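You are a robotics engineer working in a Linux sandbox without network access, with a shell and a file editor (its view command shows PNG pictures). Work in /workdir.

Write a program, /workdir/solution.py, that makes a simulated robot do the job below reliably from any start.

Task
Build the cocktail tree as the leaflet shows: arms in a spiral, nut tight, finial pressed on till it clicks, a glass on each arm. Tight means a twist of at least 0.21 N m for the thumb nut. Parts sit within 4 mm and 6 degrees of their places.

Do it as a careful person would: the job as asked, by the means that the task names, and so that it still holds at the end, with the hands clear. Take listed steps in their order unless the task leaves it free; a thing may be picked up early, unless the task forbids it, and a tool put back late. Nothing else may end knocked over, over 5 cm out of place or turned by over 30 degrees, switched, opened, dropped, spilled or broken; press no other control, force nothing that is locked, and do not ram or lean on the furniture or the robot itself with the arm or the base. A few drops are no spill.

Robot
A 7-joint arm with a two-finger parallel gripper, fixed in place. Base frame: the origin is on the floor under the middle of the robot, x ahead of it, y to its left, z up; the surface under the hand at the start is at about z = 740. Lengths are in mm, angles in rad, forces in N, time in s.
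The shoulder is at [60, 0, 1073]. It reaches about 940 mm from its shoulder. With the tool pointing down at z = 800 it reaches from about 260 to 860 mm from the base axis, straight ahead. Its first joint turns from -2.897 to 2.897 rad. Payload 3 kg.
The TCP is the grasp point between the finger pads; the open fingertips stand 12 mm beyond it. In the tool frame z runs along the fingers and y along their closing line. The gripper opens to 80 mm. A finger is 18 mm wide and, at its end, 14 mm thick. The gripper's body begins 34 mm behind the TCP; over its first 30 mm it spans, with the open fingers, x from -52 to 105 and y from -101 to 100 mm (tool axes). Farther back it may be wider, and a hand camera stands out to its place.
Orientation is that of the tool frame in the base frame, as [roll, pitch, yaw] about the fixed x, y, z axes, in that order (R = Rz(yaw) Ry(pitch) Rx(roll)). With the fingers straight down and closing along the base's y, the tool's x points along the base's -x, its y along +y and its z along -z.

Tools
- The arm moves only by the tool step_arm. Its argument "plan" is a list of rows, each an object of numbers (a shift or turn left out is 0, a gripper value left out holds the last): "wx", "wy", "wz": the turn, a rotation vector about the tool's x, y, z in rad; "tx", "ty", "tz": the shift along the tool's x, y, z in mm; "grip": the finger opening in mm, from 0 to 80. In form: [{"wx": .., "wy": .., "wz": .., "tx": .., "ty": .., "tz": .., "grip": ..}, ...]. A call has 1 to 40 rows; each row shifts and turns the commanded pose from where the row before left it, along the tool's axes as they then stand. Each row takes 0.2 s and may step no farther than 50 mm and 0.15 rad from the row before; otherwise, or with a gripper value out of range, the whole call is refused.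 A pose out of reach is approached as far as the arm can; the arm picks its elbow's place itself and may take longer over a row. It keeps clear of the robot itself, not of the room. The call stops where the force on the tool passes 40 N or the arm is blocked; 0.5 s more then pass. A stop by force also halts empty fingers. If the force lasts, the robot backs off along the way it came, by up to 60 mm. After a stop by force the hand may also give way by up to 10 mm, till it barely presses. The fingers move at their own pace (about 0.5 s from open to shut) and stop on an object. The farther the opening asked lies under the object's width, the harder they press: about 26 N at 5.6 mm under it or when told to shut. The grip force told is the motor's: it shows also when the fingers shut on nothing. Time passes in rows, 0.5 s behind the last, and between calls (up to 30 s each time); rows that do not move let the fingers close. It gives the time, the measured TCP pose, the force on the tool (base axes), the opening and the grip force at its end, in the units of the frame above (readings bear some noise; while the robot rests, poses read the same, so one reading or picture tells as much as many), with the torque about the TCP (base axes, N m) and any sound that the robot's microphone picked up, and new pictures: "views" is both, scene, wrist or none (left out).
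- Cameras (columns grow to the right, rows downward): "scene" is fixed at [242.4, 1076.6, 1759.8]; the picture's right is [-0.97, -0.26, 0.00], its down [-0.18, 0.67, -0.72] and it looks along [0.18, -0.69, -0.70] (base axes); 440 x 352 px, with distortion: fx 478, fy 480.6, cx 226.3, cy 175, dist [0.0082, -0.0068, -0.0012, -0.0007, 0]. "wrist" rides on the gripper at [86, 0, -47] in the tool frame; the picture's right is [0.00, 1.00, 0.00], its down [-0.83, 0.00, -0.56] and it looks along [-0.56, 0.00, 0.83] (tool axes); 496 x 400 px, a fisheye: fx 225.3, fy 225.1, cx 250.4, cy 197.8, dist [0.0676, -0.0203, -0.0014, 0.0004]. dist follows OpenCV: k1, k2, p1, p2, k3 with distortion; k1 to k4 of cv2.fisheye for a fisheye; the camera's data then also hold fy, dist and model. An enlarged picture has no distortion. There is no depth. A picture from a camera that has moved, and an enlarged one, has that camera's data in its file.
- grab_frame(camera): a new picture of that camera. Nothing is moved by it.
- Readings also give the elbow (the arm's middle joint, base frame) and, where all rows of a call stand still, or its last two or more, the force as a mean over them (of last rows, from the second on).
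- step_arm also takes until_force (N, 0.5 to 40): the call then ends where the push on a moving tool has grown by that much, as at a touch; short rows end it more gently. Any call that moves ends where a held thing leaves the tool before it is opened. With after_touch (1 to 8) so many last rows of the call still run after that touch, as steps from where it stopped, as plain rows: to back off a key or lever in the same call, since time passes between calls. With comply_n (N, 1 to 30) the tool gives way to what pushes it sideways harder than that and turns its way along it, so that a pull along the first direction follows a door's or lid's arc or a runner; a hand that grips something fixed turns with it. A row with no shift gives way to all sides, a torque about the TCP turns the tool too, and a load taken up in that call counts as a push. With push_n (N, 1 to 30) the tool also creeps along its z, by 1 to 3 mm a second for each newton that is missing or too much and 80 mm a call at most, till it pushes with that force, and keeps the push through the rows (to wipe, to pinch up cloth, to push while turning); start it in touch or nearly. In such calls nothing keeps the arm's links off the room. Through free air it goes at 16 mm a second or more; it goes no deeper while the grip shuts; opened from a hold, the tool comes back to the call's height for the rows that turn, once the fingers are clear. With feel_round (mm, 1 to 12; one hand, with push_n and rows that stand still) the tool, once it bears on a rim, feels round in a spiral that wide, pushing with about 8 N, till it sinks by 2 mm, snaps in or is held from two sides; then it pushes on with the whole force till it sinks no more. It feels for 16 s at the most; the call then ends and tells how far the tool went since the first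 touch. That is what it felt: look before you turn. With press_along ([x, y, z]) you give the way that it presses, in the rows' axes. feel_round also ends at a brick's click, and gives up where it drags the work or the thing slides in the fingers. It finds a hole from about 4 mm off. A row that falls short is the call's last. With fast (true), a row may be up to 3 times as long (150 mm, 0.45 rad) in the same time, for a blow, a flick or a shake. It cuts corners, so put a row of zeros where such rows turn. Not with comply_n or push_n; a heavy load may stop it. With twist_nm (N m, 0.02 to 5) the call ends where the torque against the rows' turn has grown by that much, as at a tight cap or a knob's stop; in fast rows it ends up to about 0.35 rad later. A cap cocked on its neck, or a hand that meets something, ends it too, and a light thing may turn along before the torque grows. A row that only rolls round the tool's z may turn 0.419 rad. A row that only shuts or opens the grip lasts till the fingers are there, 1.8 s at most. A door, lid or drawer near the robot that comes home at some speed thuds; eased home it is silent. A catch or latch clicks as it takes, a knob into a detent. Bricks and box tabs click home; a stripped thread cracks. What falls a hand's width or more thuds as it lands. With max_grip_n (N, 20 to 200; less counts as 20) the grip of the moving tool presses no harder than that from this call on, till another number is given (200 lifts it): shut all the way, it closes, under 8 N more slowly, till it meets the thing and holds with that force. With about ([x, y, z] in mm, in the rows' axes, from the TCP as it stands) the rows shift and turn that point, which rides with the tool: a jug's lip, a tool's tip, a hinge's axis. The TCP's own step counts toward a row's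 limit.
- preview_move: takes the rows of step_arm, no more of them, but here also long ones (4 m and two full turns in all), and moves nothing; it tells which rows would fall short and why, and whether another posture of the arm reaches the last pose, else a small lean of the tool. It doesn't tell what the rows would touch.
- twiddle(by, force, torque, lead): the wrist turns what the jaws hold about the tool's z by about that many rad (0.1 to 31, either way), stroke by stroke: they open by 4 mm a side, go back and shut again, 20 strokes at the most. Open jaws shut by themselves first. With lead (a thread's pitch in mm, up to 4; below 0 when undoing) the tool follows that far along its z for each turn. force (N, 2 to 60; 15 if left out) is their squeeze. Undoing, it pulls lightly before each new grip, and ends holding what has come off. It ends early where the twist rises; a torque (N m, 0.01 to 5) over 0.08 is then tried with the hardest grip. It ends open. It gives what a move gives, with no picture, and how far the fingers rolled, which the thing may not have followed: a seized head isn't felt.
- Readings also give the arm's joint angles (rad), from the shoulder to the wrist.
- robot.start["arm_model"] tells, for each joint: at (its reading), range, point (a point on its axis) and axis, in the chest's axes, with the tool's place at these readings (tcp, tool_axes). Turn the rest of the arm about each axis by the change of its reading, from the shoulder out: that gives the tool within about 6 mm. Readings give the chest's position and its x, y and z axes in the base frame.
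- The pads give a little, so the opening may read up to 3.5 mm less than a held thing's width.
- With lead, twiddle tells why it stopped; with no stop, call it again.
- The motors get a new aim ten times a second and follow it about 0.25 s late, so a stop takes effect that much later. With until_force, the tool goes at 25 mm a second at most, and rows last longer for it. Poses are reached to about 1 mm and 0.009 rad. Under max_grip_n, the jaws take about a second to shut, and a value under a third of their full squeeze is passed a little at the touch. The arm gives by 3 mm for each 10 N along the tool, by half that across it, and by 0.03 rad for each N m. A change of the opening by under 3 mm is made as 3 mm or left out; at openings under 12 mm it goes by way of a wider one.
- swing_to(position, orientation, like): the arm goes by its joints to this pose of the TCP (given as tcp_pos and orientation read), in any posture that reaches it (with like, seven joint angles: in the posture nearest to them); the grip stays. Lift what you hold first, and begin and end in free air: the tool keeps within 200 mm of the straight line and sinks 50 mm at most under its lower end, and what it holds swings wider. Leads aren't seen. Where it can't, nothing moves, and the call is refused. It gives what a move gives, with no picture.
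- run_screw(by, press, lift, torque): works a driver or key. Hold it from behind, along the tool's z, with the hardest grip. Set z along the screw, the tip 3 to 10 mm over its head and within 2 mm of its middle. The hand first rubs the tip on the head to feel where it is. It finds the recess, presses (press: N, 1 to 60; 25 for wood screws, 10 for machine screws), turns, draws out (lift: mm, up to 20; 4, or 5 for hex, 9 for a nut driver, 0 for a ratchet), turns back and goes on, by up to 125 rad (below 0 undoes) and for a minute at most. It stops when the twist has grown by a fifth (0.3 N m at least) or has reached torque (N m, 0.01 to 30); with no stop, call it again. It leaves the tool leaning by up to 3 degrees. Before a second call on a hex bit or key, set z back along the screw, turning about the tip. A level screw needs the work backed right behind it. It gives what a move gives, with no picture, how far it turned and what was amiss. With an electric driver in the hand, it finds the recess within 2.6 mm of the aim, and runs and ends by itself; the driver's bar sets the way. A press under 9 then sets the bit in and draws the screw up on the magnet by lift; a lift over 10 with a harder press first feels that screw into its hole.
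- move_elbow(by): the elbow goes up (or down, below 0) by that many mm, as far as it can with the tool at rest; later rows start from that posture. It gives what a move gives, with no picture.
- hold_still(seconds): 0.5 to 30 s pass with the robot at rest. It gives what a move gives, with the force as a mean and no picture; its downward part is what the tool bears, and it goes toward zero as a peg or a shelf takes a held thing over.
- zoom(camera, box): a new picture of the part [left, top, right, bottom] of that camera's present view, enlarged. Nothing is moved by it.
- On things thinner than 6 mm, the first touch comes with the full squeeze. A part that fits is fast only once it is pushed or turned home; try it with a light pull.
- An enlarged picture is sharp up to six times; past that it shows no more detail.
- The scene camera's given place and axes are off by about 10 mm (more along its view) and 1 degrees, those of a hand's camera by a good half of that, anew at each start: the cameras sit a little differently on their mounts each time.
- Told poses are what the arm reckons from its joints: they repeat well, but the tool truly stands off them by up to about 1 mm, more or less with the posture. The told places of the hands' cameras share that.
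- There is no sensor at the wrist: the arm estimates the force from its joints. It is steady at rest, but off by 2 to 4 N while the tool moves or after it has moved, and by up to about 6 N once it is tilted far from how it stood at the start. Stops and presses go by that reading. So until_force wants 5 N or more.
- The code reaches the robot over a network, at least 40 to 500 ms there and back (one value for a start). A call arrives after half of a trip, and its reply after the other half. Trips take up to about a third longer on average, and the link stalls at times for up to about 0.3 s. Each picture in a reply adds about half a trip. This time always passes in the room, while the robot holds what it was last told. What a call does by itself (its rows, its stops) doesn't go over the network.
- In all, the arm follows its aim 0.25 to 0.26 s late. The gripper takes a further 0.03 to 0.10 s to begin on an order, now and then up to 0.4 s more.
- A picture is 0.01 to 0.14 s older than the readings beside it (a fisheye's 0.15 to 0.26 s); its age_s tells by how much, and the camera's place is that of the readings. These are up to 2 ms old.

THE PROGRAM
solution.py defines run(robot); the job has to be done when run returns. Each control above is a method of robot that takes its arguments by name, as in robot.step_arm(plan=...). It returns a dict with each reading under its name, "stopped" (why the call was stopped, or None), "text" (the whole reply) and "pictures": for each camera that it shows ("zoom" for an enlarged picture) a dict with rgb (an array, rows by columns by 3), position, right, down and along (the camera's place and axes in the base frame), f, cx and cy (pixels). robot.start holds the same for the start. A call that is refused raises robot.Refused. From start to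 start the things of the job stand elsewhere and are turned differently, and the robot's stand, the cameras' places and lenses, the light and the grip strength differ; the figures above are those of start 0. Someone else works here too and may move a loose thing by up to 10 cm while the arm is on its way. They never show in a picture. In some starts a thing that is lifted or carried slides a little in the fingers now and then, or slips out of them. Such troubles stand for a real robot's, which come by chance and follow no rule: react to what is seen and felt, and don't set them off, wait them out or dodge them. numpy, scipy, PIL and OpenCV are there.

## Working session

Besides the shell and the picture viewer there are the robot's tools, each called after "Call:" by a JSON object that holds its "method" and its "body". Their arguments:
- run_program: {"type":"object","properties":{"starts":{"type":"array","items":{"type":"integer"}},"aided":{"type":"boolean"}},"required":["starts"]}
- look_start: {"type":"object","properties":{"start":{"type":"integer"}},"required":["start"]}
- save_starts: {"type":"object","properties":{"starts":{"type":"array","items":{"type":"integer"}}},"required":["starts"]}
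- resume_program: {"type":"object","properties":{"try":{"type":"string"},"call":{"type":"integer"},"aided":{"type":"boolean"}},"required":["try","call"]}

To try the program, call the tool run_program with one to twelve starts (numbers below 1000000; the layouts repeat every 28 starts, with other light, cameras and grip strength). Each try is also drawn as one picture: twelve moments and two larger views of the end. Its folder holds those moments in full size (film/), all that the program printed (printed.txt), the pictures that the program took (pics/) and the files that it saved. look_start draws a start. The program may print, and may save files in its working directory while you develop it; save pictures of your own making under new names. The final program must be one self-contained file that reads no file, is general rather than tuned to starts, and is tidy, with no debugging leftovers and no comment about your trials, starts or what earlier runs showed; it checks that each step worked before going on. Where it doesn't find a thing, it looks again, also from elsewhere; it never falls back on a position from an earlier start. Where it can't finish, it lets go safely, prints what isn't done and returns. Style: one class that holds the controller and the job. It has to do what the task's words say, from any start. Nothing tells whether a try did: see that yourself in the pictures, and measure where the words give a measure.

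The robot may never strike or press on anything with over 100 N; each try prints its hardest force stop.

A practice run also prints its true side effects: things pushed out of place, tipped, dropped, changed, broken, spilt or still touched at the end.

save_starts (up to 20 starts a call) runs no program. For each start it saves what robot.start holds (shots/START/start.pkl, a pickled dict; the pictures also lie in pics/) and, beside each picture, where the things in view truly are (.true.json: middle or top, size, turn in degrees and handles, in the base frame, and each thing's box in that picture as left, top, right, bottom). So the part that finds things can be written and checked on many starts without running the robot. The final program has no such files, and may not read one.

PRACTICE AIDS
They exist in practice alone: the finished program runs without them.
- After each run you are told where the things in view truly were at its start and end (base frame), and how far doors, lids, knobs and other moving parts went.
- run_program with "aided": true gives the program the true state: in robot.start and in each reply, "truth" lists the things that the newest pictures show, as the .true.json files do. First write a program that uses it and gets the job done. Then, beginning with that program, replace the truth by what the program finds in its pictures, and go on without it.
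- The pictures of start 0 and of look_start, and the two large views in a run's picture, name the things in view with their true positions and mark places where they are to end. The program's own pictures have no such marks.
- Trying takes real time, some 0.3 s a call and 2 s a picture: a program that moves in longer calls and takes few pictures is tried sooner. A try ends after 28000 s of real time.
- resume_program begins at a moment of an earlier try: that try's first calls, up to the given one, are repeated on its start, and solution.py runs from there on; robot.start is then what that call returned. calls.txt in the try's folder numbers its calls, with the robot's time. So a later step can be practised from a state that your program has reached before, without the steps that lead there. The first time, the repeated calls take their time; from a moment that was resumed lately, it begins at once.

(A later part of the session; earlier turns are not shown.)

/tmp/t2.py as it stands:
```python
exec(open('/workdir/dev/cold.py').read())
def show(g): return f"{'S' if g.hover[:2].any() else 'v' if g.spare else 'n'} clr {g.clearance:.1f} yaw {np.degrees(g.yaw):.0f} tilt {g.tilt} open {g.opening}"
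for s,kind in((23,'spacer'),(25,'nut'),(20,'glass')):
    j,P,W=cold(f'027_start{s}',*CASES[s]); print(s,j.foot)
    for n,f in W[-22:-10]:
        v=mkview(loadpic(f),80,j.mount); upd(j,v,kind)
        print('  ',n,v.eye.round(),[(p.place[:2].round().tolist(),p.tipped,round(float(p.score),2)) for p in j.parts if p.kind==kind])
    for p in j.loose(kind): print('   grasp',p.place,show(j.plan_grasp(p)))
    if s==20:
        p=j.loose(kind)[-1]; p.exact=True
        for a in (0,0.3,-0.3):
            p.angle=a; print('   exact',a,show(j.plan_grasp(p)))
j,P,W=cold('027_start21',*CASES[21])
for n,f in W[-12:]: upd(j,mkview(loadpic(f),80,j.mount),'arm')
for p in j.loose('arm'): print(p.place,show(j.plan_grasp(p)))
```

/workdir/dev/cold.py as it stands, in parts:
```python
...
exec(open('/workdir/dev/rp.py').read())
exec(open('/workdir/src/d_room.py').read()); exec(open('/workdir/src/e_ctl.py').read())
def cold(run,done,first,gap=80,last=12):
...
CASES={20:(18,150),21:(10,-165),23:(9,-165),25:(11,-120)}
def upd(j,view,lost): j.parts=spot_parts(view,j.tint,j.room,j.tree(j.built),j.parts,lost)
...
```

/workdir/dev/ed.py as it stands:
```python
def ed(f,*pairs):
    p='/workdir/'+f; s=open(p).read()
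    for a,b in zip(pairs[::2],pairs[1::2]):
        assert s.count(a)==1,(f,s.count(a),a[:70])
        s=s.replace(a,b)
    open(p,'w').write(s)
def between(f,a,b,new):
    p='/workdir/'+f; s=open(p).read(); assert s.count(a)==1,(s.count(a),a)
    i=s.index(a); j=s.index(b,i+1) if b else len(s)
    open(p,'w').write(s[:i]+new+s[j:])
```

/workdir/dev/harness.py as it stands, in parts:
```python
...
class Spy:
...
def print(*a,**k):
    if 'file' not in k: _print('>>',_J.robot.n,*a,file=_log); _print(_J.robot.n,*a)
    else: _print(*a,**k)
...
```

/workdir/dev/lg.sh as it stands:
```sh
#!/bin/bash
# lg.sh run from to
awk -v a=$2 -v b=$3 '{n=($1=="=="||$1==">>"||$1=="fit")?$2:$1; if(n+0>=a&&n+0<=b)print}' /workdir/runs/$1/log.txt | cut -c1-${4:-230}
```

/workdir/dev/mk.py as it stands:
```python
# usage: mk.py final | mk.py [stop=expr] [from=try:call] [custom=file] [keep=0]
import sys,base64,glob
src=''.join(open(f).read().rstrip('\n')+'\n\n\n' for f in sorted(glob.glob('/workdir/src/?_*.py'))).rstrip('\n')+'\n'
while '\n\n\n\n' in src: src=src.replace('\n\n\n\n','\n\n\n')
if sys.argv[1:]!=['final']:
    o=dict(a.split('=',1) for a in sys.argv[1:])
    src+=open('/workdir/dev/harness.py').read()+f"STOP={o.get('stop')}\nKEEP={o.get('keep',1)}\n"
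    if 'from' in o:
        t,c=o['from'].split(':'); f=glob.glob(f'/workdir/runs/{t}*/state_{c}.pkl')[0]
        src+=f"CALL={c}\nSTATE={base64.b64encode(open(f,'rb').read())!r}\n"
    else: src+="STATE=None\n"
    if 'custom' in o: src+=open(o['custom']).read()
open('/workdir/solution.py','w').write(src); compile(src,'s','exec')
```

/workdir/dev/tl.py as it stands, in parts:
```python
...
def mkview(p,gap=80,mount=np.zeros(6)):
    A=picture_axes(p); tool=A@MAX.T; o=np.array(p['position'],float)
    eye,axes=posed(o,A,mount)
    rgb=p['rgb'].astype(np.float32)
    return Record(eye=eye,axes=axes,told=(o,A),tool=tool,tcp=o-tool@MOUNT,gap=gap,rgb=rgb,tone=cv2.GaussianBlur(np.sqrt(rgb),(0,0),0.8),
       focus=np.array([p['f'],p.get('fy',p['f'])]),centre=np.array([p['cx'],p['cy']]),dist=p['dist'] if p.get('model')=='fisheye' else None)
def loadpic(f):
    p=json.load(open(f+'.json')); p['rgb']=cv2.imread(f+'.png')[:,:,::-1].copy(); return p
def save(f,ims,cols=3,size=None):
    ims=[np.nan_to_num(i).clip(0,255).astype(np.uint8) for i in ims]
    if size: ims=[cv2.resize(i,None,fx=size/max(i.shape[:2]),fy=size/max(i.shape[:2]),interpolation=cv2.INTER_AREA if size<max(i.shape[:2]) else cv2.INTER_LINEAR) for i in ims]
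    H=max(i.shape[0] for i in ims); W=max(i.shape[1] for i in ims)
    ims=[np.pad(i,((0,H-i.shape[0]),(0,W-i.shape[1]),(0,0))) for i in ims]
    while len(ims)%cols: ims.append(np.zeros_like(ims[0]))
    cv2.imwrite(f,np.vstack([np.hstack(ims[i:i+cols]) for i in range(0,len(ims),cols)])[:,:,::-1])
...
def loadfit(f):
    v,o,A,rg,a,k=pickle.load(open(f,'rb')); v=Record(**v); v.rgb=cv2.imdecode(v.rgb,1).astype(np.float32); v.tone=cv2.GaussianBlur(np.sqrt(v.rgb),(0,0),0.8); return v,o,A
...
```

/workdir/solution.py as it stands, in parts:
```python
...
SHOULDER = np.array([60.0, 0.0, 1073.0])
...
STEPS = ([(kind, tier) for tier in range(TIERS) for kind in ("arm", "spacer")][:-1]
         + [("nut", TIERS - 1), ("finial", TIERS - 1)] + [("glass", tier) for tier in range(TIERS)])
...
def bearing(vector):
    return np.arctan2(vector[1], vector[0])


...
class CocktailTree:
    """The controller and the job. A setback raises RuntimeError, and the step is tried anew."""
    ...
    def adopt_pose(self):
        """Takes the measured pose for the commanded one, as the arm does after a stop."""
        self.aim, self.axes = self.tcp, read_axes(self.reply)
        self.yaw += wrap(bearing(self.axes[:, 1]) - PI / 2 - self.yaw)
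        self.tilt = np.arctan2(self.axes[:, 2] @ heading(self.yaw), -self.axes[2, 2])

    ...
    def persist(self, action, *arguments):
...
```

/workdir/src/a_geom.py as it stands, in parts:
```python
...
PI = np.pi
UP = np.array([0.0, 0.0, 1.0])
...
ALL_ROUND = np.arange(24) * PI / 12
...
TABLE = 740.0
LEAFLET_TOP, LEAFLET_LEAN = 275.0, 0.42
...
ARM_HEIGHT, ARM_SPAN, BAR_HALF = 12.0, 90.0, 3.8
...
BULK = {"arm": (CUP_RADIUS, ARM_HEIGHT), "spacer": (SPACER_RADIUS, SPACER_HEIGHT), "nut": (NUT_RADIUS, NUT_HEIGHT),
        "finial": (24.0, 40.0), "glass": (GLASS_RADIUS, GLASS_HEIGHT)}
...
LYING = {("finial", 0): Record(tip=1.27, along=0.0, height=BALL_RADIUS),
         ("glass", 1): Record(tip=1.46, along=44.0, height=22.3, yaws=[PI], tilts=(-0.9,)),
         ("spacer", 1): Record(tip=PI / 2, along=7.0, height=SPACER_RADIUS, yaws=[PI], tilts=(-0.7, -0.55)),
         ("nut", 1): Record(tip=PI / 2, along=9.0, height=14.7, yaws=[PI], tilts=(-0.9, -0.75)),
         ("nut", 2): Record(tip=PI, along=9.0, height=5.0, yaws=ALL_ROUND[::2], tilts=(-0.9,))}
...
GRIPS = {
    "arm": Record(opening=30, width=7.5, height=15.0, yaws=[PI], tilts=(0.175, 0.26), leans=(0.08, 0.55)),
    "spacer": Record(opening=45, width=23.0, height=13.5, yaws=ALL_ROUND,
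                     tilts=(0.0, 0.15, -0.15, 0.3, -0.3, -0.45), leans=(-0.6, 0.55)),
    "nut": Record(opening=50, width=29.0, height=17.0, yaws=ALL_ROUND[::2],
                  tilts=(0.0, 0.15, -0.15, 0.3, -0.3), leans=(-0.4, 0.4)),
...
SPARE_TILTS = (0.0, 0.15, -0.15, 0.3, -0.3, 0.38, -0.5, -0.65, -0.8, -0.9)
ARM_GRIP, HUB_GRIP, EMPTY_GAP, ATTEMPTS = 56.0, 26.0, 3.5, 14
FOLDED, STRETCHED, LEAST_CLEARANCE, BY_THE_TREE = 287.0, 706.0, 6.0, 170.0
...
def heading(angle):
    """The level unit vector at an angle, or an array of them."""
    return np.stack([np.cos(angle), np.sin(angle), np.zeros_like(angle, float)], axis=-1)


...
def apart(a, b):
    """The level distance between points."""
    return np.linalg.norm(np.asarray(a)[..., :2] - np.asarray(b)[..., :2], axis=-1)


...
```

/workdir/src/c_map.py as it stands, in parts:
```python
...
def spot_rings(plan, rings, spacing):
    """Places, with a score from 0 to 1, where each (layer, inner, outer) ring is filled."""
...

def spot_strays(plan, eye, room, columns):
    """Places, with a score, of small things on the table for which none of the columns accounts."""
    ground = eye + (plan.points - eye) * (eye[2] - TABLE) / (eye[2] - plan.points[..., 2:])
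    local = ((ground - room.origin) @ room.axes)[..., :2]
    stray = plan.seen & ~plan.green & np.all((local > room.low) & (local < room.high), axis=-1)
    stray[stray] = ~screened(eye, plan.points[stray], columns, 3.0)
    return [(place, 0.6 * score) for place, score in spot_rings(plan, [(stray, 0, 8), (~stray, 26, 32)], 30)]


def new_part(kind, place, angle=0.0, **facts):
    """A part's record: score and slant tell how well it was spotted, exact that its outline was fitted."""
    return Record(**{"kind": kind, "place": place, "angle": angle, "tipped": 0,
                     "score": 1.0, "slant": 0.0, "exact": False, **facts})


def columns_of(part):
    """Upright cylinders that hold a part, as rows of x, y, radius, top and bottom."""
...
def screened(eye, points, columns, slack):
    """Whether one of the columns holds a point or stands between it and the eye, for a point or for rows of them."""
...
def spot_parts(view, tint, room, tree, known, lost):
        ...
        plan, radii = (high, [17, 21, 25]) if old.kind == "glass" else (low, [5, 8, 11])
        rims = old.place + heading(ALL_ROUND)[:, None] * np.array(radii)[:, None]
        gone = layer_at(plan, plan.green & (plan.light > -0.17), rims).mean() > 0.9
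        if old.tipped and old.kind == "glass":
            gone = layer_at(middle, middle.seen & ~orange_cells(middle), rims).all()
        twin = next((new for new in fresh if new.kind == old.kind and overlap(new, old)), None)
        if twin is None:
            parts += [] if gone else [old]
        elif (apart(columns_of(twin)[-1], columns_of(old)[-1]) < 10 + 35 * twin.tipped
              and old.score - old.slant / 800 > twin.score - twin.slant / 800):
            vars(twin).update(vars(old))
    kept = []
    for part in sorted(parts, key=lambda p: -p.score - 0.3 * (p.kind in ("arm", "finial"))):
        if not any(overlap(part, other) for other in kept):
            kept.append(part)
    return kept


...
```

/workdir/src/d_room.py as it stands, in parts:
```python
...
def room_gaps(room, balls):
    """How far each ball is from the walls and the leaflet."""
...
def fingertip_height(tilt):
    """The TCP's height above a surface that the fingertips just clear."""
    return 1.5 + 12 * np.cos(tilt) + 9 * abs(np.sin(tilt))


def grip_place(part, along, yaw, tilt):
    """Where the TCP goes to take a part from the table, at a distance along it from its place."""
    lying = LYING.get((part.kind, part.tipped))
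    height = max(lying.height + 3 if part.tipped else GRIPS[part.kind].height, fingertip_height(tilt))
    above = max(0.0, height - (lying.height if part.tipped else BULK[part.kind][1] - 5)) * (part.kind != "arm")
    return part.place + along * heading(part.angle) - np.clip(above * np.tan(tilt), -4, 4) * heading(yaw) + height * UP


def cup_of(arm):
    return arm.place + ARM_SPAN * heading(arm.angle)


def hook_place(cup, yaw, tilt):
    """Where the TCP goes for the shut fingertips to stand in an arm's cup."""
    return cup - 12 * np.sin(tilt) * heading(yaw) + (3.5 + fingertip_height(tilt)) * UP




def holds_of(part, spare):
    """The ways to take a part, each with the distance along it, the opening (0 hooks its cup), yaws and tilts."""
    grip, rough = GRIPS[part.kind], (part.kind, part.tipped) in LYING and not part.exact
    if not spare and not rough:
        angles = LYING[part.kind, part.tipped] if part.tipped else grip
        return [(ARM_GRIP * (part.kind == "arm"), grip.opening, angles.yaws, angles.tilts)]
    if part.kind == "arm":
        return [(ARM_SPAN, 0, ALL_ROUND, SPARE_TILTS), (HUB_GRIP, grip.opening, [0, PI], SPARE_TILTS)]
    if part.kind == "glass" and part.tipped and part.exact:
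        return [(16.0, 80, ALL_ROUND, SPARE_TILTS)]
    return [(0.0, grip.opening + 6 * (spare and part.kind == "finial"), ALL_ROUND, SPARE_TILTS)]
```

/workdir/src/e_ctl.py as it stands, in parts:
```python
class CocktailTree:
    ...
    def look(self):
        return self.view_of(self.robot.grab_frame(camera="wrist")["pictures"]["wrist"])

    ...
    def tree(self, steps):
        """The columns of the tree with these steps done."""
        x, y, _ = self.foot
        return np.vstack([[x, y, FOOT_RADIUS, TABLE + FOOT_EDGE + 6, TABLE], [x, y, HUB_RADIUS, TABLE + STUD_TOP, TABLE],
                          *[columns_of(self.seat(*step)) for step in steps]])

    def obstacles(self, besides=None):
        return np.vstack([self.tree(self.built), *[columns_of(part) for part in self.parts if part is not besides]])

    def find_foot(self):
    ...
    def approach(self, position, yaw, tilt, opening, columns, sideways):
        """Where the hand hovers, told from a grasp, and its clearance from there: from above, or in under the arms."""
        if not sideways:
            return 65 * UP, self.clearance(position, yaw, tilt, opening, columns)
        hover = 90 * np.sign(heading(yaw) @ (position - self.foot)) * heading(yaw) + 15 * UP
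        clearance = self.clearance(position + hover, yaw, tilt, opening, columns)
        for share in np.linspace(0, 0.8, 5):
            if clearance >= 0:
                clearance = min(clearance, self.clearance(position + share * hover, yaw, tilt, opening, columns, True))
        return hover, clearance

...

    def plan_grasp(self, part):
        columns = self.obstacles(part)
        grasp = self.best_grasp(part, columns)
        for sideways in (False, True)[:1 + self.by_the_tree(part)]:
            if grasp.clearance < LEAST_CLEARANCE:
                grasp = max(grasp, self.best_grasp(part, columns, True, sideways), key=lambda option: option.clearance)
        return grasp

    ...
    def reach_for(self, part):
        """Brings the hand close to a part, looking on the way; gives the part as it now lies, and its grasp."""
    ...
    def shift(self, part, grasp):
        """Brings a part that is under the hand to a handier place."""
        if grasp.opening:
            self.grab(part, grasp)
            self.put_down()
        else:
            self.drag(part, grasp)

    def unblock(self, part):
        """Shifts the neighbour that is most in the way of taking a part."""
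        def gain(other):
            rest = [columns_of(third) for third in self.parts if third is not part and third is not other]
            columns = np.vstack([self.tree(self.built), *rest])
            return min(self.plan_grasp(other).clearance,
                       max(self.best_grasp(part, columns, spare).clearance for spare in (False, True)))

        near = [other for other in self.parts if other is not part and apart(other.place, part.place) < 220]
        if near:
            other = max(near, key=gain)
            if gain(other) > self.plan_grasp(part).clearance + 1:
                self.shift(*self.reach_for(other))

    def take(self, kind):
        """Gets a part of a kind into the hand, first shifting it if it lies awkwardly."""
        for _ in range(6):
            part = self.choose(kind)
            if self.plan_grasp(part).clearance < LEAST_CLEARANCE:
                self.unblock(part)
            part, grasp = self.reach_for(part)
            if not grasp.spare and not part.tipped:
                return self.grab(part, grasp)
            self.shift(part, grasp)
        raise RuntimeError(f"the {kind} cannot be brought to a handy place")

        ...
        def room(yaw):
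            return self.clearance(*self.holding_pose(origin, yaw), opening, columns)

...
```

View /workdir/v/t18.png

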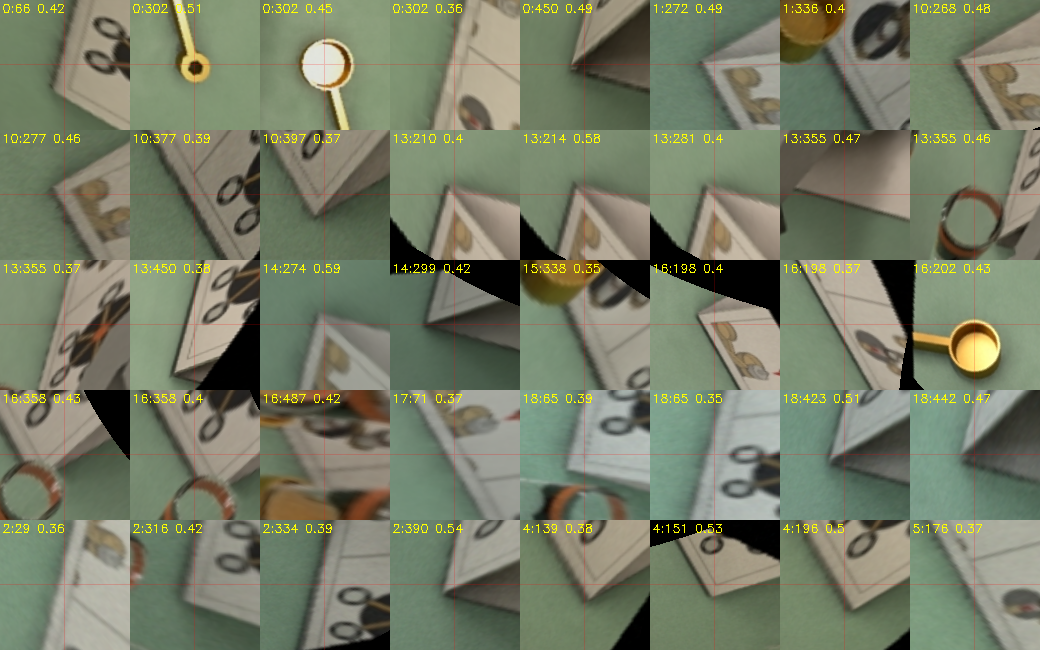

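```bash
cd /workdir && cat > /tmp/e3.py <<'E'
exec(open('/workdir/dev/ed.py').read())
between('src/c_map.py','def spot_strays','def new_part','''def spot_strays(plan, eye, room, columns):
    """Places, with a score, of small things on the table for which neither the columns nor the leaflet account."""
    stray = plan.seen & ~plan.green
    points = plan.points[stray]
    heights = np.arange(0, LEAFLET_TOP, 25)[:, None, None] + TABLE
    sight = eye + (points - eye) * (eye[2] - heights) / (eye[2] - points[:, 2:])
    local = ((sight[0] - room.origin) @ room.axes)[:, :2]
    balls = np.insert(sight.reshape(-1, 3), 3, 4.0, axis=1)
    stray[stray] = (np.all((local > room.low) & (local < room.high), axis=1) & ~screened(eye, points, columns, 3.0)
                    & np.all(room_gaps(room, balls).reshape(sight.shape[:2]) > 0, axis=0))
    return [(place, 0.6 * score) for place, score in spot_rings(plan, [(stray, 0, 8), (~stray, 26, 32)], 30)]


''')
ed('src/e_ctl.py',
'''        hover = 90 * np.sign(heading(yaw) @ (position - self.foot)) * heading(yaw) + 15 * UP
''','''        outward = np.sign(heading(yaw) @ (position - self.foot)) * heading(yaw)
        hover = max(45.0, BY_THE_TREE + 10 - apart(position, self.foot)) * outward + 15 * UP
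''',
'''    def plan_grasp(self, part):
        columns = self.obstacles(part)
''','''    def plan_grasp(self, part, ignored=None):
        columns = self.obstacles(part, ignored)
''',
'''    def obstacles(self, besides=None):
        return np.vstack([self.tree(self.built), *[columns_of(part) for part in self.parts if part is not besides]])
''','''    def obstacles(self, *besides):
        parts = [part for part in self.parts if not any(part is other for other in besides)]
        return np.vstack([self.tree(self.built), *map(columns_of, parts)])
''')
between('src/e_ctl.py','    def unblock','    def take(self','''    def unblock(self, part):
        """Shifts the neighbour that is most in the way of taking a part."""
        options = [(min(self.plan_grasp(other).clearance, self.plan_grasp(part, other).clearance), other)
                   for other in self.parts if other is not part and apart(other.place, part.place) < 240]
        clearance, other = max(options, key=lambda option: option[0], default=(-np.inf, None))
        if clearance > max(self.plan_grasp(part).clearance + 1, 0):
            self.shift(*self.reach_for(other))

''')
E
python3 /tmp/e3.py && python3 /tmp/t4.py 2>&1 | tail -2 | cut -c1-1200; python3 /tmp/t2.py | grep -v "^   [0-9]"
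```

```text
Still running in the background as job /tmp/bash_jobs.1000/a61b206bab6b (pid 9656).
```

```bash
sleep 5; cat /tmp/bash_jobs.1000/a61b206bab6b/stdout; ps aux --sort=-%cpu | head -8 | cut -c1-150; free -g | head -2; nproc
```

```text
USER       PID %CPU %MEM    VSZ   RSS TTY      STAT START   TIME COMMAND
root      9650  0.2  0.0      0     0 ?        I    22:40   0:01 [kdamond.0]
               total        used        free      shared  buff/cache   available
Mem:               3           0           2           0           0           2
2
```

```bash
kill -- -$(cat /tmp/bash_jobs.1000/a61b206bab6b/pid); cd /workdir && cat > /tmp/e4.py <<'E'
exec(open('/workdir/dev/ed.py').read())
between('src/c_map.py','def spot_strays','def new_part','''def spot_strays(plan, eye, room, columns):
    """Places, with a score, of small things on the table for which neither the columns nor the leaflet account."""
    def sight(height):
        points = plan.points[stray]
        return eye + (points - eye) * (eye[2] - TABLE - height) / (eye[2] - points[:, 2:])

    stray = plan.seen & ~plan.green
    local = ((sight(0) - room.origin) @ room.axes)[:, :2]
    stray[stray] = np.all((local > room.low) & (local < room.high), axis=1)
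    for height in np.arange(0, LEAFLET_TOP, 25):
        stray[stray] = room_gaps(room, np.insert(sight(height), 3, 4.0, axis=1)) > 0
    for column in columns:
        stray[stray] = ~screened(eye, plan.points[stray], column[None], 3.0)
    return [(place, 0.6 * score) for place, score in spot_rings(plan, [(stray, 0, 8), (~stray, 26, 32)], 30)]


''')
E
python3 /tmp/e4.py && sed -i 's/Pool(6)/Pool(2)/' /tmp/t4.py && time timeout 500 python3 /tmp/t4.py 2>&1 | tail -2 | cut -c1-1200
```

```text
380 36
[('023_start0', 17, [803.0, 134.0], 0.42), ('023_start0', 17, [769.0, 124.0], 0.41), ('023_start0', 23, [656.0, -282.0], 0.43), ('023_start0', 258, [659.0, -285.0], 0.37), ('023_start0', 260, [768.0, 123.0], 0.4), ('023_start0', 302, [610.0, 145.0], 0.51), ('023_start0', 302, [584.0, 231.0], 0.45), ('023_start10', 17, [457.0, 734.0], 0.36), ('023_start13', 17, [778.0, 172.0], 0.45), ('023_start13', 17, [742.0, 160.0], 0.39), ('023_start13', 355, [594.0, -207.0], 0.46), ('023_start14', 23, [731.0, -285.0], 0.43), ('023_start14', 23, [751.0, -321.0], 0.41), ('023_start15', 17, [978.0, 297.0], 0.51), ('023_start15', 17, [916.0, 285.0], 0.43), ('023_start15', 17, [866.0, 275.0], 0.37), ('023_start15', 21, [725.0, 258.0], 0.44), ('023_start15', 23, [831.0, 228.0], 0.48), ('023_start15', 23, [747.0, 250.0], 0.42), ('023_start15', 23, [787.0, 238.0], 0.42), ('023_start15', 25, [725.0, 257.0], 0.42), ('023_start15', 358, [720.0, 255.0], 0.36), ('023_start15', 395, [724.0, 252.0], 0.35), ('023_start16', 202, [163.0, 796.0], 0.43), ('023_start17', 17, [585.0, 652.0], 0.41), ('023_start17', 23, [816.0, 241.0], 0.37), ('023_start17', 23, [776.0, 251.0], 0.37), ('023_start17', 25, [563.0, 616.0
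real	1m32.377s
user	2m40.196s
sys	0m2.451s
```

```bash
cd /workdir && timeout 400 python3 /tmp/t2.py | grep -v "^   [0-9]"
```

```text
23 [508.54 -24.32 740.  ]
   grasp [ 478.08 -123.4   740.  ] S clr 3.7 yaw -135 tilt -0.8 open 45
   grasp [ 657.82 -281.46  740.  ] n clr -9.1 yaw -120 tilt -0.5 open 45
25 [427.21 341.59 740.  ]
   grasp [716.29 266.35 740.  ] n clr -0.1 yaw -105 tilt -0.9 open 50
   grasp [112.72 431.9  740.  ] n clr 24.9 yaw 45 tilt 0.0 open 50
   grasp [771.82 277.31 740.  ] n clr -16.3 yaw 120 tilt 0.38 open 50
   grasp [823.82 287.31 740.  ] n clr -8.9 yaw -90 tilt -0.9 open 50
   grasp [ 760.38 -104.52  740.  ] n clr -8.0 yaw -75 tilt 0.15 open 50
20 [ 393.34 -327.06  740.  ]
   grasp [-147.17 -520.46  740.  ] n clr -1.3 yaw -150 tilt 0.38 open 68
   exact 0 v clr 9.3 yaw -165 tilt 0.38 open 80
   exact 0.3 v clr 13.7 yaw -148 tilt 0.38 open 80
   exact -0.3 v clr 9.1 yaw -152 tilt 0.38 open 80
[703.59 525.63 740.  ] v clr 17.4 yaw 238 tilt -0.8 open 30
```

```bash
cd /workdir && cat > /tmp/e5.py <<'E'
exec(open('/workdir/dev/ed.py').read())
between('src/c_map.py','def spot_strays','def new_part','''def spot_strays(plan, eye, room, columns):
    """Places, with a score, of small things on the table for which neither the columns nor the leaflet account."""
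    def sight(height):
        points = plan.points[stray]
        return eye + (points - eye) * (eye[2] - TABLE - height) / (eye[2] - points[:, 2:])

    stray = plan.seen & ~plan.green
    local = ((sight(0) - room.origin) @ room.axes)[:, :2]
    stray[stray] = np.all((local > room.low) & (local < room.high), axis=1)
    for column in columns:
        stray[stray] = ~screened(eye, plan.points[stray], column[None], 3.0)
    plain = ~stray
    for height in np.arange(0, LEAFLET_TOP, 25):
        stray[stray] = room_gaps(room, np.insert(sight(height), 3, 12.0, axis=1)) > 0
    return [(place, 0.6 * score) for place, score in spot_rings(plan, [(stray, 0, 8), (plain, 26, 32)], 30)]


''')
ed('src/c_map.py','< 10 + 35 * twin.tipped\n','< (45 if twin.tipped or old.tipped else 10)\n')
between('src/d_room.py','def grip_place',None,'''def grip_place(part, along, yaw, tilt):
    """Where the TCP goes to take a part from the table, at a distance along it from its place."""
    lying = LYING.get((part.kind, part.tipped))
    height = max(lying.height + 3 if part.tipped else GRIPS[part.kind].height, fingertip_height(tilt))
    above = max(0.0, height - (lying.height if part.tipped else BULK[part.kind][1] - 5)) * (part.kind != "arm")
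    back = 50.0 if vague(part) else np.clip(above * np.tan(tilt), -4, 4)
    return part.place + along * heading(part.angle) - back * heading(yaw) + height * UP


def cup_of(arm):
    return arm.place + ARM_SPAN * heading(arm.angle)


def hook_place(cup, yaw, tilt):
    """Where the TCP goes for the shut fingertips to stand in an arm's cup."""
    return cup - 12 * np.sin(tilt) * heading(yaw) + (3.5 + fingertip_height(tilt)) * UP


def vague(part):
    """Whether it is not yet known which way a part lies; the hand then stops short of it, for a look."""
    return (part.kind, part.tipped) in LYING and not part.exact


def holds_of(part, spare):
    """The ways to take a part, each with the distance along it, the opening (0 hooks its cup), yaws and tilts."""
    grip = GRIPS[part.kind]
    if not spare and not vague(part):
        angles = LYING[part.kind, part.tipped] if part.tipped else grip
        return [(ARM_GRIP * (part.kind == "arm"), grip.opening, angles.yaws, angles.tilts)]
    if part.kind == "arm":
        return [(ARM_SPAN, 0, ALL_ROUND, SPARE_TILTS), (HUB_GRIP, grip.opening, [0, PI], SPARE_TILTS)]
    if part.kind == "glass" and part.tipped and part.exact:
        return [(16.0, 80, ALL_ROUND, SPARE_TILTS)]
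    return [(0.0, grip.opening + 6 * (spare and part.kind == "finial"), ALL_ROUND, SPARE_TILTS)]
''')
E
python3 /tmp/e5.py && timeout 400 python3 /tmp/t4.py 2>&1 | tail -2 | cut -c1-900;  timeout 170 python3 /tmp/t2.py | grep -v "^   [0-9]"
```

```text
380 4
[('023_start0', 302, [610.0, 145.0], 0.51), ('023_start0', 302, [584.0, 231.0], 0.45), ('023_start13', 355, [594.0, -207.0], 0.46), ('023_start16', 202, [163.0, 796.0], 0.43)]
23 [508.54 -24.32 740.  ]
   grasp [ 478.08 -123.4   740.  ] S clr 3.7 yaw -135 tilt -0.8 open 45
25 [427.21 341.59 740.  ]
   grasp [112.72 431.9  740.  ] n clr 22.2 yaw 45 tilt 0.0 open 50
   grasp [ 760.38 -102.52  740.  ] n clr -2.1 yaw -105 tilt 0.3 open 50
20 [ 393.34 -327.06  740.  ]
   grasp [-147.17 -520.46  740.  ] n clr 24.3 yaw -150 tilt 0.15 open 68
   exact 0 v clr 9.3 yaw -165 tilt 0.38 open 80
   exact 0.3 v clr 13.7 yaw -148 tilt 0.38 open 80
   exact -0.3 v clr 9.1 yaw -152 tilt 0.38 open 80
[703.59 525.63 740.  ] v clr 17.4 yaw 238 tilt -0.8 open 30
```

```bash
cd /workdir && for s in 20 21 23 25; do echo "== $s"; awk '{print $1,$2,$NF}' runs/027_start$s/calls.txt | tail -n 2; done; head -3 runs/027_start25/calls.txt; cat dev/c4.py | head -20
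```

```text
== 20
672 1533.1 grab_frame
673 1539.9 step_arm
== 21
325 580.6 grab_frame
326 586.6 step_arm
== 23
392 887.7 grab_frame
393 894.5 step_arm
== 25
449 891.6 grab_frame
450 898.1 step_arm
1 1.1 s step_arm
2 3.7 s step_arm
3 3.8 s zoom
_sink=CocktailTree.sink
CocktailTree.sink=lambda s,z,force: 0 if force>20 else _sink(s,z,force)
def custom(j):
    j.persist(j.do_step,'finial',5)
    L('CLICKED',j.clicked)
    j.find_on_tree(j.seat('finial',5))
    j.persist(j.recover); j.persist(j.withdraw)
```

```bash
cd /workdir && cat > dev/mkcold.py <<'E'
exec(open('/workdir/dev/cold.py').read())
import base64
out={}
for s,(done,first) in CASES.items():
    j,P,W=cold(f'027_start{s}',done,first)
    for n,f in W[-22:-10]: upd(j,mkview(loadpic(f),80,j.mount),None)
    j.parts=[p for p in j.parts if p.kind!=STEPS[done][0]]
    j.lens['rgb']=j.lens['rgb'].astype(np.uint8)
    out[s]=vars(j)
open('/workdir/dev/c5.py','w').write(f'''COLD={base64.b64encode(pickle.dumps(out))!r}
def run(robot):
    global _J
    S=pickle.loads(base64.b64decode(COLD)); r=robot.start
    st=min(S.values(),key=lambda s:abs(bearing(s['foot']-SHOULDER)-bearing(np.array(r['tcp_pos'])-SHOULDER)))
    j=_J=CocktailTree.__new__(CocktailTree); vars(j).update(st); j.robot=Spy(robot,0); j.reply=r
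    q=r['joint angles']; j.yaw=q[0]+q[2]-q[6]; j.adopt_pose()
    try:
        j.persist(j.refind_tree); j.persist(j.do_step,*STEPS[len(j.built)]); print('DONE',j.built[-1])
    except RuntimeError as e: print('FAILED',e)
    j.persist(j.recover); j.persist(j.withdraw)
''')
print({s:round(float(bearing(v['foot']-SHOULDER)),2) for s,v in out.items()})
E
python3 dev/mkcold.py && python3 dev/mk.py custom=dev/c5.py && ls -la solution.py
```

```text
{20: -0.78, 21: 0.31, 23: -0.05, 25: 0.75}
-rw-r--r-- 1 agent agent 3279948 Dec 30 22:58 solution.py
```

Call:
{"method": "resume_program", "body": {"try": "027_start25", "call": 450}}

```text
start 25: the program ran to its end; ended at 1247 s after 157 calls; force stops 0; side effects: none; picture: runs/028_start25/film.png
truly, at the start (base frame, mm): tree arm middle [100.0, 696.0, 746.0], turned 87.0 degrees; banded shooter glass middle [638.0, 31.0, 768.0], turned -96.0 degrees; tree spacer middle [602.0, -122.0, 747.0], turned 131.0 degrees; tree arm middle [273.0, 343.0, 746.0], turned -61.0 degrees; banded shooter glass middle [510.0, 4.0, 768.0], turned -3.0 degrees; tree spacer middle [642.0, 171.0, 747.0], turned 36.0 degrees; tree arm middle [199.0, 511.0, 746.0], turned -142.0 degrees; banded shooter glass middle [735.0, -76.0, 768.0], turned -22.0 degrees; tree spacer middle [319.0, 208.0, 747.0], turned -63.0 degrees; tree arm middle [280.0, 772.0, 746.0], turned -85.0 degrees; banded shooter glass middle [476.0, 124.0, 768.0], turned -79.0 degrees; tree spacer middle [539.0, 173.0, 747.0], turned 77.0 degrees; tree arm middle [406.0, 706.0, 746.0], turned 21.0 degrees; banded shooter glass middle [387.0, 156.0, 768.0], turned 126.0 degrees; tree spacer middle [492.0, -88.0, 747.0], turned 110.0 degrees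; tree arm middle [388.0, 566.0, 746.0], turned 63.0 degrees
truly, at the end (base frame, mm): tree arm middle [402.0, 386.0, 879.0], turned 120.0 degrees; banded shooter glass middle [638.0, 31.0, 768.0], turned -96.0 degrees; tree spacer middle [427.0, 342.0, 895.0], turned -171.0 degrees; tree arm middle [402.0, 298.0, 776.0], turned -120.0 degrees; banded shooter glass middle [510.0, 4.0, 768.0], turned -3.0 degrees; tree spacer middle [427.0, 342.0, 841.0], turned 152.0 degrees; tree arm middle [477.0, 342.0, 826.0], turned 0.0 degrees; banded shooter glass middle [735.0, -76.0, 768.0], turned -22.0 degrees; tree spacer middle [427.0, 342.0, 789.0], turned -13.0 degrees; tree arm middle [452.0, 386.0, 852.0], turned 60.0 degrees; banded shooter glass middle [562.0, 120.0, 768.0], turned 58.0 degrees; tree spacer middle [427.0, 342.0, 815.0], turned -59.0 degrees; tree arm middle [376.0, 342.0, 902.0], turned -180.0 degrees; banded shooter glass middle [387.0, 156.0, 768.0], turned 126.0 degrees; tree spacer middle [427.0, 342.0, 868.0], turned 33.0 degrees; tree arm middle [453.0, 298.0, 800.0], turned -59.0 degrees
10 Setback: the nut is not where it seemed.
18 Setback: the nut is not where it seemed.
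26 Setback: the nut is not where it seemed.
60 Setback: the nut is not where it seemed.
66 Setback: the nut is not where it seemed.
88 Setback: no nut is in sight.
94 Setback: the nut is not where it seemed.
100 Setback: the nut is not where it seemed.
108 Setback: the nut is not where it seemed.
114 Setback: the nut is not where it seemed.
136 Setback: no nut is in sight.
142 Setback: the nut is not where it seemed.
148 Setback: the nut is not where it seemed.
154 Setback: the nut is not where it seemed.
154 FAILED the nut is not where it seemed
```

Call:
{"method": "resume_program", "body": {"try": "027_start23", "call": 393}}

```text
start 23: the program ran to its end; ended at 1034 s after 58 calls; force stops 0; side effects: none; picture: runs/029_start23/film.png
truly, at the start (base frame, mm): tree arm middle [648.0, 465.0, 746.0], turned -155.0 degrees; banded shooter glass middle [517.0, -478.0, 768.0], turned 1.0 degrees; tree spacer middle [402.0, -276.0, 747.0], turned -28.0 degrees; tree arm middle [532.0, 360.0, 746.0], turned 78.0 degrees; banded shooter glass middle [315.0, -255.0, 768.0], turned -50.0 degrees; tree spacer middle [379.0, -149.0, 747.0], turned 179.0 degrees; tree arm middle [432.0, 182.0, 746.0], turned 130.0 degrees; banded shooter glass middle [530.0, -280.0, 768.0], turned -39.0 degrees; tree spacer middle [391.0, -95.0, 747.0], turned -149.0 degrees; tree arm middle [788.0, 350.0, 746.0], turned 20.0 degrees; banded shooter glass middle [603.0, -317.0, 768.0], turned 0.0 degrees; tree spacer middle [556.0, -371.0, 747.0], turned 82.0 degrees; tree arm middle [705.0, 265.0, 746.0], turned -34.0 degrees; banded shooter glass middle [405.0, -409.0, 768.0], turned 155.0 degrees; tree spacer middle [440.0, -232.0, 747.0], turned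 -43.0 degrees; tree arm middle [651.0, 136.0, 746.0], turned -7.0 degrees
truly, at the end (base frame, mm): tree arm middle [557.0, -11.0, 853.0], turned 15.0 degrees; banded shooter glass middle [517.0, -478.0, 768.0], turned 1.0 degrees; tree spacer middle [508.0, -24.0, 842.0], turned -60.0 degrees; tree arm middle [496.0, -73.0, 800.0], turned -105.0 degrees; banded shooter glass middle [315.0, -255.0, 768.0], turned -50.0 degrees; tree spacer middle [508.0, -24.0, 895.0], turned -128.0 degrees; tree arm middle [460.0, -38.0, 776.0], turned -165.0 degrees; banded shooter glass middle [530.0, -280.0, 768.0], turned -39.0 degrees; tree arm middle [788.0, 350.0, 746.0], turned 20.0 degrees; banded shooter glass middle [603.0, -317.0, 768.0], turned 0.0 degrees; tree spacer middle [509.0, -24.0, 868.0], turned 33.0 degrees; tree arm middle [544.0, -60.0, 826.0], turned -45.0 degrees; banded shooter glass middle [405.0, -409.0, 768.0], turned 155.0 degrees; tree spacer middle [509.0, -24.0, 815.0], turned 115.0 degrees; tree arm middle [521.0, 24.0, 879.0], turned 75.0 degrees; banded shooter glass middle [307.0, -372.0, 768.0], turned 143.0 degrees
55 DONE ('spacer', 4)
```

Call:
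{"method": "resume_program", "body": {"try": "027_start21", "call": 326}}

```text
start 21: the program ran to its end; ended at 657 s after 46 calls; force stops 0; side effects: none; picture: runs/030_start21/film.png
truly, at the start (base frame, mm): tree arm middle [533.0, 557.0, 746.0], turned -7.0 degrees; banded shooter glass middle [337.0, -181.0, 768.0], turned 46.0 degrees; tree spacer middle [293.0, -106.0, 747.0], turned 43.0 degrees; tree arm middle [505.0, 493.0, 746.0], turned -13.0 degrees; banded shooter glass middle [519.0, -223.0, 768.0], turned -159.0 degrees; tree spacer middle [296.0, 41.0, 747.0], turned -126.0 degrees; tree arm middle [642.0, 283.0, 746.0], turned -8.0 degrees; banded shooter glass middle [428.0, 70.0, 768.0], turned 97.0 degrees; tree spacer middle [688.0, -157.0, 747.0], turned 170.0 degrees; tree arm middle [732.0, 569.0, 746.0], turned 57.0 degrees; banded shooter glass middle [444.0, -26.0, 768.0], turned 54.0 degrees; tree spacer middle [404.0, -81.0, 747.0], turned 65.0 degrees; tree arm middle [416.0, 269.0, 746.0], turned 170.0 degrees; banded shooter glass middle [588.0, -135.0, 768.0], turned -173.0 degrees; tree spacer middle [384.0, 7.0, 747.0], turned 101.0 degrees; tree arm middle [753.0, 400.0, 746.0], turned -146.0 degrees
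truly, at the end (base frame, mm): tree arm middle [557.0, 201.0, 879.0], turned 75.0 degrees; banded shooter glass middle [337.0, -181.0, 768.0], turned 46.0 degrees; tree spacer middle [543.0, 152.0, 868.0], turned 19.0 degrees; tree arm middle [592.0, 165.0, 852.0], turned 15.0 degrees; banded shooter glass middle [519.0, -223.0, 768.0], turned -159.0 degrees; tree spacer middle [544.0, 153.0, 789.0], turned -133.0 degrees; tree arm middle [531.0, 103.0, 801.0], turned -105.0 degrees; banded shooter glass middle [428.0, 70.0, 768.0], turned 97.0 degrees; tree spacer middle [544.0, 153.0, 842.0], turned 174.0 degrees; tree arm middle [508.0, 188.0, 901.0], turned 135.0 degrees; banded shooter glass middle [670.0, -278.0, 768.0], turned -94.0 degrees; tree spacer middle [543.0, 152.0, 815.0], turned -168.0 degrees; tree arm middle [495.0, 139.0, 776.0], turned -165.0 degrees; banded shooter glass middle [588.0, -135.0, 768.0], turned -173.0 degrees; tree spacer middle [544.0, 152.0, 894.0], turned 28.0 degrees; tree arm middle [580.0, 117.0, 826.0], turned -45.0 degrees
43 DONE ('arm', 5)
```

Call:
{"method": "resume_program", "body": {"try": "027_start20", "call": 673}}

```text
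start 20: the program ran to its end; ended at 1668 s after 56 calls; force stops 1, the hardest at 40 N; side effects: none; picture: runs/031_start20/film.png
truly, at the start (base frame, mm): tree arm middle [759.0, -57.0, 746.0], turned -84.0 degrees; banded shooter glass middle [194.0, -247.0, 768.0], turned 47.0 degrees; tree spacer middle [63.0, -293.0, 747.0], turned 15.0 degrees; tree arm middle [600.0, -65.0, 746.0], turned -50.0 degrees; banded shooter glass middle [133.0, -392.0, 768.0], turned -154.0 degrees; tree spacer middle [239.0, -315.0, 747.0], turned 107.0 degrees; tree arm middle [536.0, -111.0, 746.0], turned -54.0 degrees; banded shooter glass middle [46.0, -438.0, 768.0], turned 37.0 degrees; tree spacer middle [257.0, -239.0, 747.0], turned -97.0 degrees; tree arm middle [823.0, -284.0, 746.0], turned -68.0 degrees; banded shooter glass middle [211.0, -421.0, 768.0], turned 120.0 degrees; tree spacer middle [26.0, -553.0, 747.0], turned -132.0 degrees; tree arm middle [662.0, -219.0, 746.0], turned -58.0 degrees; banded shooter glass middle [-54.0, -497.0, 768.0], turned -122.0 degrees; tree spacer middle [148.0, -524.0, 747.0], turned -130.0 degrees; tree arm middle [365.0, -159.0, 746.0], turned 172.0 degrees
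truly, at the end (base frame, mm): tree arm middle [436.0, -303.0, 880.0], turned 28.0 degrees; banded shooter glass middle [314.0, -372.0, 827.0], turned 62.0 degrees; tree spacer middle [392.0, -327.0, 841.0], turned 73.0 degrees; tree arm middle [436.0, -353.0, 854.0], turned -31.0 degrees; banded shooter glass middle [391.0, -417.0, 853.0], turned -139.0 degrees; tree spacer middle [393.0, -326.0, 789.0], turned 170.0 degrees; tree arm middle [348.0, -352.0, 802.0], turned -150.0 degrees; banded shooter glass middle [471.0, -374.0, 879.0], turned 66.0 degrees; tree spacer middle [392.0, -327.0, 893.0], turned 161.0 degrees; tree arm middle [393.0, -276.0, 906.0], turned 89.0 degrees; banded shooter glass middle [315.0, -281.0, 801.0], turned 75.0 degrees; tree spacer middle [392.0, -327.0, 867.0], turned 152.0 degrees; tree arm middle [391.0, -377.0, 828.0], turned -91.0 degrees; banded shooter glass middle [394.0, -237.0, 931.0], turned -5.0 degrees; tree spacer middle [392.0, -327.0, 815.0], turned 98.0 degrees; tree arm middle [348.0, -302.0, 776.0], turned 150.0 degrees
54 DONE ('glass', 5)
```

```bash
cd /workdir && dev/lg.sh 028_start25 0 70 170 | grep -v "travel<look_out\|^== " | head -50; ls runs/028_start25/fits | head -30
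```

```text
1 t900 travel<bring_camera<refind_tree p[431.9, 379.3, 1050.3] F[-1.0, 0.4, -0.7] Mz0.17 g80.0 e-1 q[-0.1 -0.  -0.8]  
   fit 2 foot refind_tree share 0.81 at [427.11 341.66 740.14] d[-0.1   0.06  0.14] w[ 0. -0. -0.]
   fit 2 arm refind_tree share 0.76 at [427.26 342.79 900.81] d[-0.16 -1.13  0.81] w[0.  6.7 0.9]
5 t908 travel<reach_for<take p[138.2, 387.1, 916.2] F[0.0, 0.3, -0.7] Mz0.08 g49.9 e14 q[ 0.2  0.1 -0.8]  
7 t911 travel<reach_for<take p[133.9, 388.5, 823.3] F[0.4, 1.0, -1.4] Mz0.08 g49.9 e-13 q[ 0.2 -0.1 -0.6]  
   fit 8 nut locate_on_end share 0.53 at [110.9  429.73 739.73] d[-0.06 -2.37 -0.27] w[ 0. -0.  1.]
   fit 8 nut locate_on_end share 0.59 at [109.42 432.52 754.44] d[ 1.53  0.41 -0.44] w[-0.   0.  -2.5]
   fit 8 nut locate_on_side share 0.85 at [107.52 424.39 754.74] d[ 0.04  0.89 -0.09] w[ 7.  0. -0.]
9 t915 travel<reach_for<take p[101.3, 419.4, 823.3] F[0.6, 0.8, 0.7] Mz0.15 g49.9 e-5 q[ 0.1 -0.   0.6]  
   fit 10 nut locate_on_end share 0.24 at [106.69 424.75 740.04] d[8.56 0.78 0.04] w[-0.  -0.   5.4]
   fit 10 nut locate_on_end share 0.26 at [107.85 427.05 754.08] d[-10.87   1.92  -0.08] w[-0.   0.  -0.2]
   fit 10 nut locate_on_side share 0.32 at [120.39 441.17 754.65] d[-0.05  1.52  0.62] w[ 4.4 -3.  -0. ]
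   fit 10 nut locate_on_side share 0.34 at [112.72 432.83 754.73] d[ 0.03 -0.32 -2.18] w[-2.1 -0.1 -0. ]
>> 10 Setback: the nut is not where it seemed.
11 t917 rise<recover<_p p[101.7, 418.7, 919.7] F[0.2, 0.1, -0.1] Mz0.01 g49.9 e4 q[0.1 0.  0.5]  
13 t919 travel<reach_for<take p[114.4, 431.2, 914.9] F[0.4, 0.3, 0.1] Mz0.13 g49.9 e2 q[0.1 0.  0.4]  
15 t921 travel<reach_for<take p[114.3, 431.5, 821.8] F[-1.4, 1.8, -1.1] Mz0.08 g49.9 e-7 q[ 0.1 -0.   0.4]  
   fit 16 nut locate_on_end share 0.50 at [110.89 430.77 739.56] d[-3.24 -0.73 -0.44] w[-0. -0.  2.]
   fit 16 nut locate_on_end share 0.68 at [111.63 432.23 754.5 ] d[ 2.51  0.74 -0.5 ] w[-0.  -0.  -1.8]
17 t924 travel<reach_for<take p[113.8, 435.2, 820.4] F[-3.0, 1.1, 1.5] Mz0.42 g49.9 e-41 q[0.1 0.2 0.2]  
   fit 18 nut locate_on_end share 0.65 at [111.62 431.25 739.82] d[ 0.04  0.98 -0.18] w[ 0. -0. -1.]
>> 18 Setback: the nut is not where it seemed.
19 t926 rise<recover<_p p[113.4, 435.2, 920.3] F[-3.2, 1.0, -1.4] Mz0.47 g49.9 e-34 q[0.1 0.2 0.2]  
21 t931 travel<reach_for<take p[78.4, 393.9, 914.9] F[-0.1, 0.7, -0.1] Mz0.18 g49.9 e14 q[0.2 0.1 0.7]  
23 t933 travel<reach_for<take p[112.4, 432.2, 822.1] F[0.4, 1.7, 0.1] Mz0.07 g49.9 e-13 q[ 0.2 -0.1  1. ]  
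   fit 24 nut locate_on_end share 0.48 at [110.67 429.96 739.82] d[-1.59 -1.93 -0.18] w[ 0.  -0.   2.2]
   fit 24 nut locate_on_end share 0.69 at [112.21 430.73 754.4 ] d[ 0.05 -1.16 -0.4 ] w[-0.  -0.  -1.9]
25 t936 travel<reach_for<take p[115.9, 433.9, 821.4] F[-1.5, -0.8, 1.0] Mz0.37 g49.9 e-89 q[0.3 0.4 0.4]  
   fit 26 nut locate_on_end share 0.55 at [112.18 431.51 739.86] d[ 0.   -0.78 -0.14] w[-0. -0. -0.]
>> 26 Setback: the nut is not where it seemed.
27 t938 rise<recover<_p p[116.0, 433.3, 920.0] F[-2.6, 1.0, -1.4] Mz0.44 g49.9 e-68 q[0.3 0.4 0.5]  
43 t998 travel<reach_for<unblock p[474.3, 121.8, 914.1] F[0.8, 1.1, -0.3] Mz0.31 g67.9 e-6 q[-0.1  0.3 -2.6]  
45 t1000 travel<reach_for<unblock p[474.1, 123.8, 849.5] F[-0.3, -1.5, 1.6] Mz0.02 g67.9 e2 q[-0.2  0.4 -2.7]  
   fit 46 glass locate_on_end share 0.85 at [477.08 123.72 741.31] d[ 2.8  -0.54  1.31] w[-0. -0. -0.]
47 t1002 close_in<grab<shift p[476.5, 122.7, 830.4] F[1.7, 0.1, 1.7] Mz0.07 g67.9 e4 q[-0.2  0.4 -2.7]  
48 t1004 close_in<grab<shift p[475.3, 122.4, 789.0] F[0.2, -0.7, 0.7] Mz0.07 g67.9 e6 q[-0.1  0.5 -2.8]  
49 t1005 close_in<grab<shift p[477.0, 124.1, 786.0] F[-0.3, -1.6, 0.7] Mz0.14 g67.9 e6 q[-0.1  0.5 -2.8]  
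50 t1007 set_grip<pinch<grab p[476.9, 124.0, 785.9] F[-0.3, -1.6, 0.6] Mz0.14 g45.0 e6 q[-0.1  0.5 -2.8]  
51 t1016 travel<put_down<shift p[561.3, 121.4, 830.6] F[-1.4, 0.9, -0.8] Mz0.19 g45.0 e260 q[-1.2  0.9  1.1]  
52 t1018 raise_elbow<travel<put_down p[560.9, 120.3, 830.0] F[-2.4, 0.4, -1.2] Mz0.21 g45.0 e92 q[-0.6 -0.3  1.9]  ['out of reach, approached as far as the arm can: row 1
53 t1020 lower_to<put_down<shift p[561.7, 120.5, 785.9] F[-1.9, 1.6, 1.0] Mz0.01 g45.0 e121 q[-0.6 -0.1  1.8] stopped in row 10: the force on the tool changed by as much 
54 t1022 set_grip<release<put_down p[561.8, 120.4, 785.9] F[-1.9, 1.6, 0.9] Mz0.03 g67.9 e121 q[-0.6 -0.1  1.8]  
55 t1022 rise<put_down<shift p[560.9, 120.6, 854.9] F[-1.0, 1.1, -0.8] Mz0.04 g67.9 e99 q[-0.8 -0.2  1.8]  
56 t1030 travel<reach_for<take p[512.2, 228.1, 914.7] F[0.6, -0.1, -1.1] Mz0.2 g49.9 e-208 q[ 1.3 -0.5 -1.9]  
57 t1033 raise_elbow<travel<reach_for p[512.2, 228.5, 914.5] F[1.4, -1.3, 0.5] Mz0.01 g49.9 e-35 q[ 0.3  0.3 -2.4]  ['out of reach, approached as far as the arm can: row 
59 t1035 travel<reach_for<take p[513.4, 227.2, 822.4] F[-1.1, 0.0, -0.9] Mz0.08 g49.9 e-50 q[ 0.3  0.3 -2.4]  
   fit 60 nut locate_on_end share 0.17 at [462.61 243.61 739.96] d[-6.99 -9.31 -0.04] w[ 0.  -0.   3.2]
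   fit 60 nut locate_on_side share 0.21 at [462.48 261.65 754.75] d[ 0.05  0.27 -0.55] w[ 1.1  0.7 -0. ]
   fit 60 nut locate_on_side share 0.25 at [443.82 255.63 754.77] d[ 0.07 -0.53 -1.58] w[ 4.1 -0.5 -0. ]
>> 60 Setback: the nut is not where it seemed.
002_arm.jpg
002_arm.pkl
002_foot.jpg
002_foot.pkl
008_nut.jpg
008_nut.pkl
010_nut.jpg
010_nut.pkl
016_nut.jpg
016_nut.pkl
018_nut.jpg
018_nut.pkl
024_nut.jpg
024_nut.pkl
026_nut.jpg
026_nut.pkl
046_glass.jpg
046_glass.pkl
060_nut.jpg
060_nut.pkl
066_nut.jpg
066_nut.pkl
094_nut.jpg
094_nut.pkl
100_nut.jpg
100_nut.pkl
108_nut.jpg
108_nut.pkl
114_nut.jpg
114_nut.pkl
```

```bash
cd /workdir && cat > /tmp/t5.py <<'E'
exec(open('/workdir/dev/cold.py').read())
ims=[]
for n in (8,10,16,18,24,26,60,94):
    v,o,A=loadfit(f'/workdir/runs/028_start25/fits/{n:03d}_nut.pkl')
    ims.append(cv2.putText(cv2.resize(v.rgb.astype(np.uint8),(300,300)),str(n),(3,14),0,.5,(255,255,0),1))
save('/workdir/v/t19.png',ims,4)
E
python3 /tmp/t5.py
```

```text
(no output)
```

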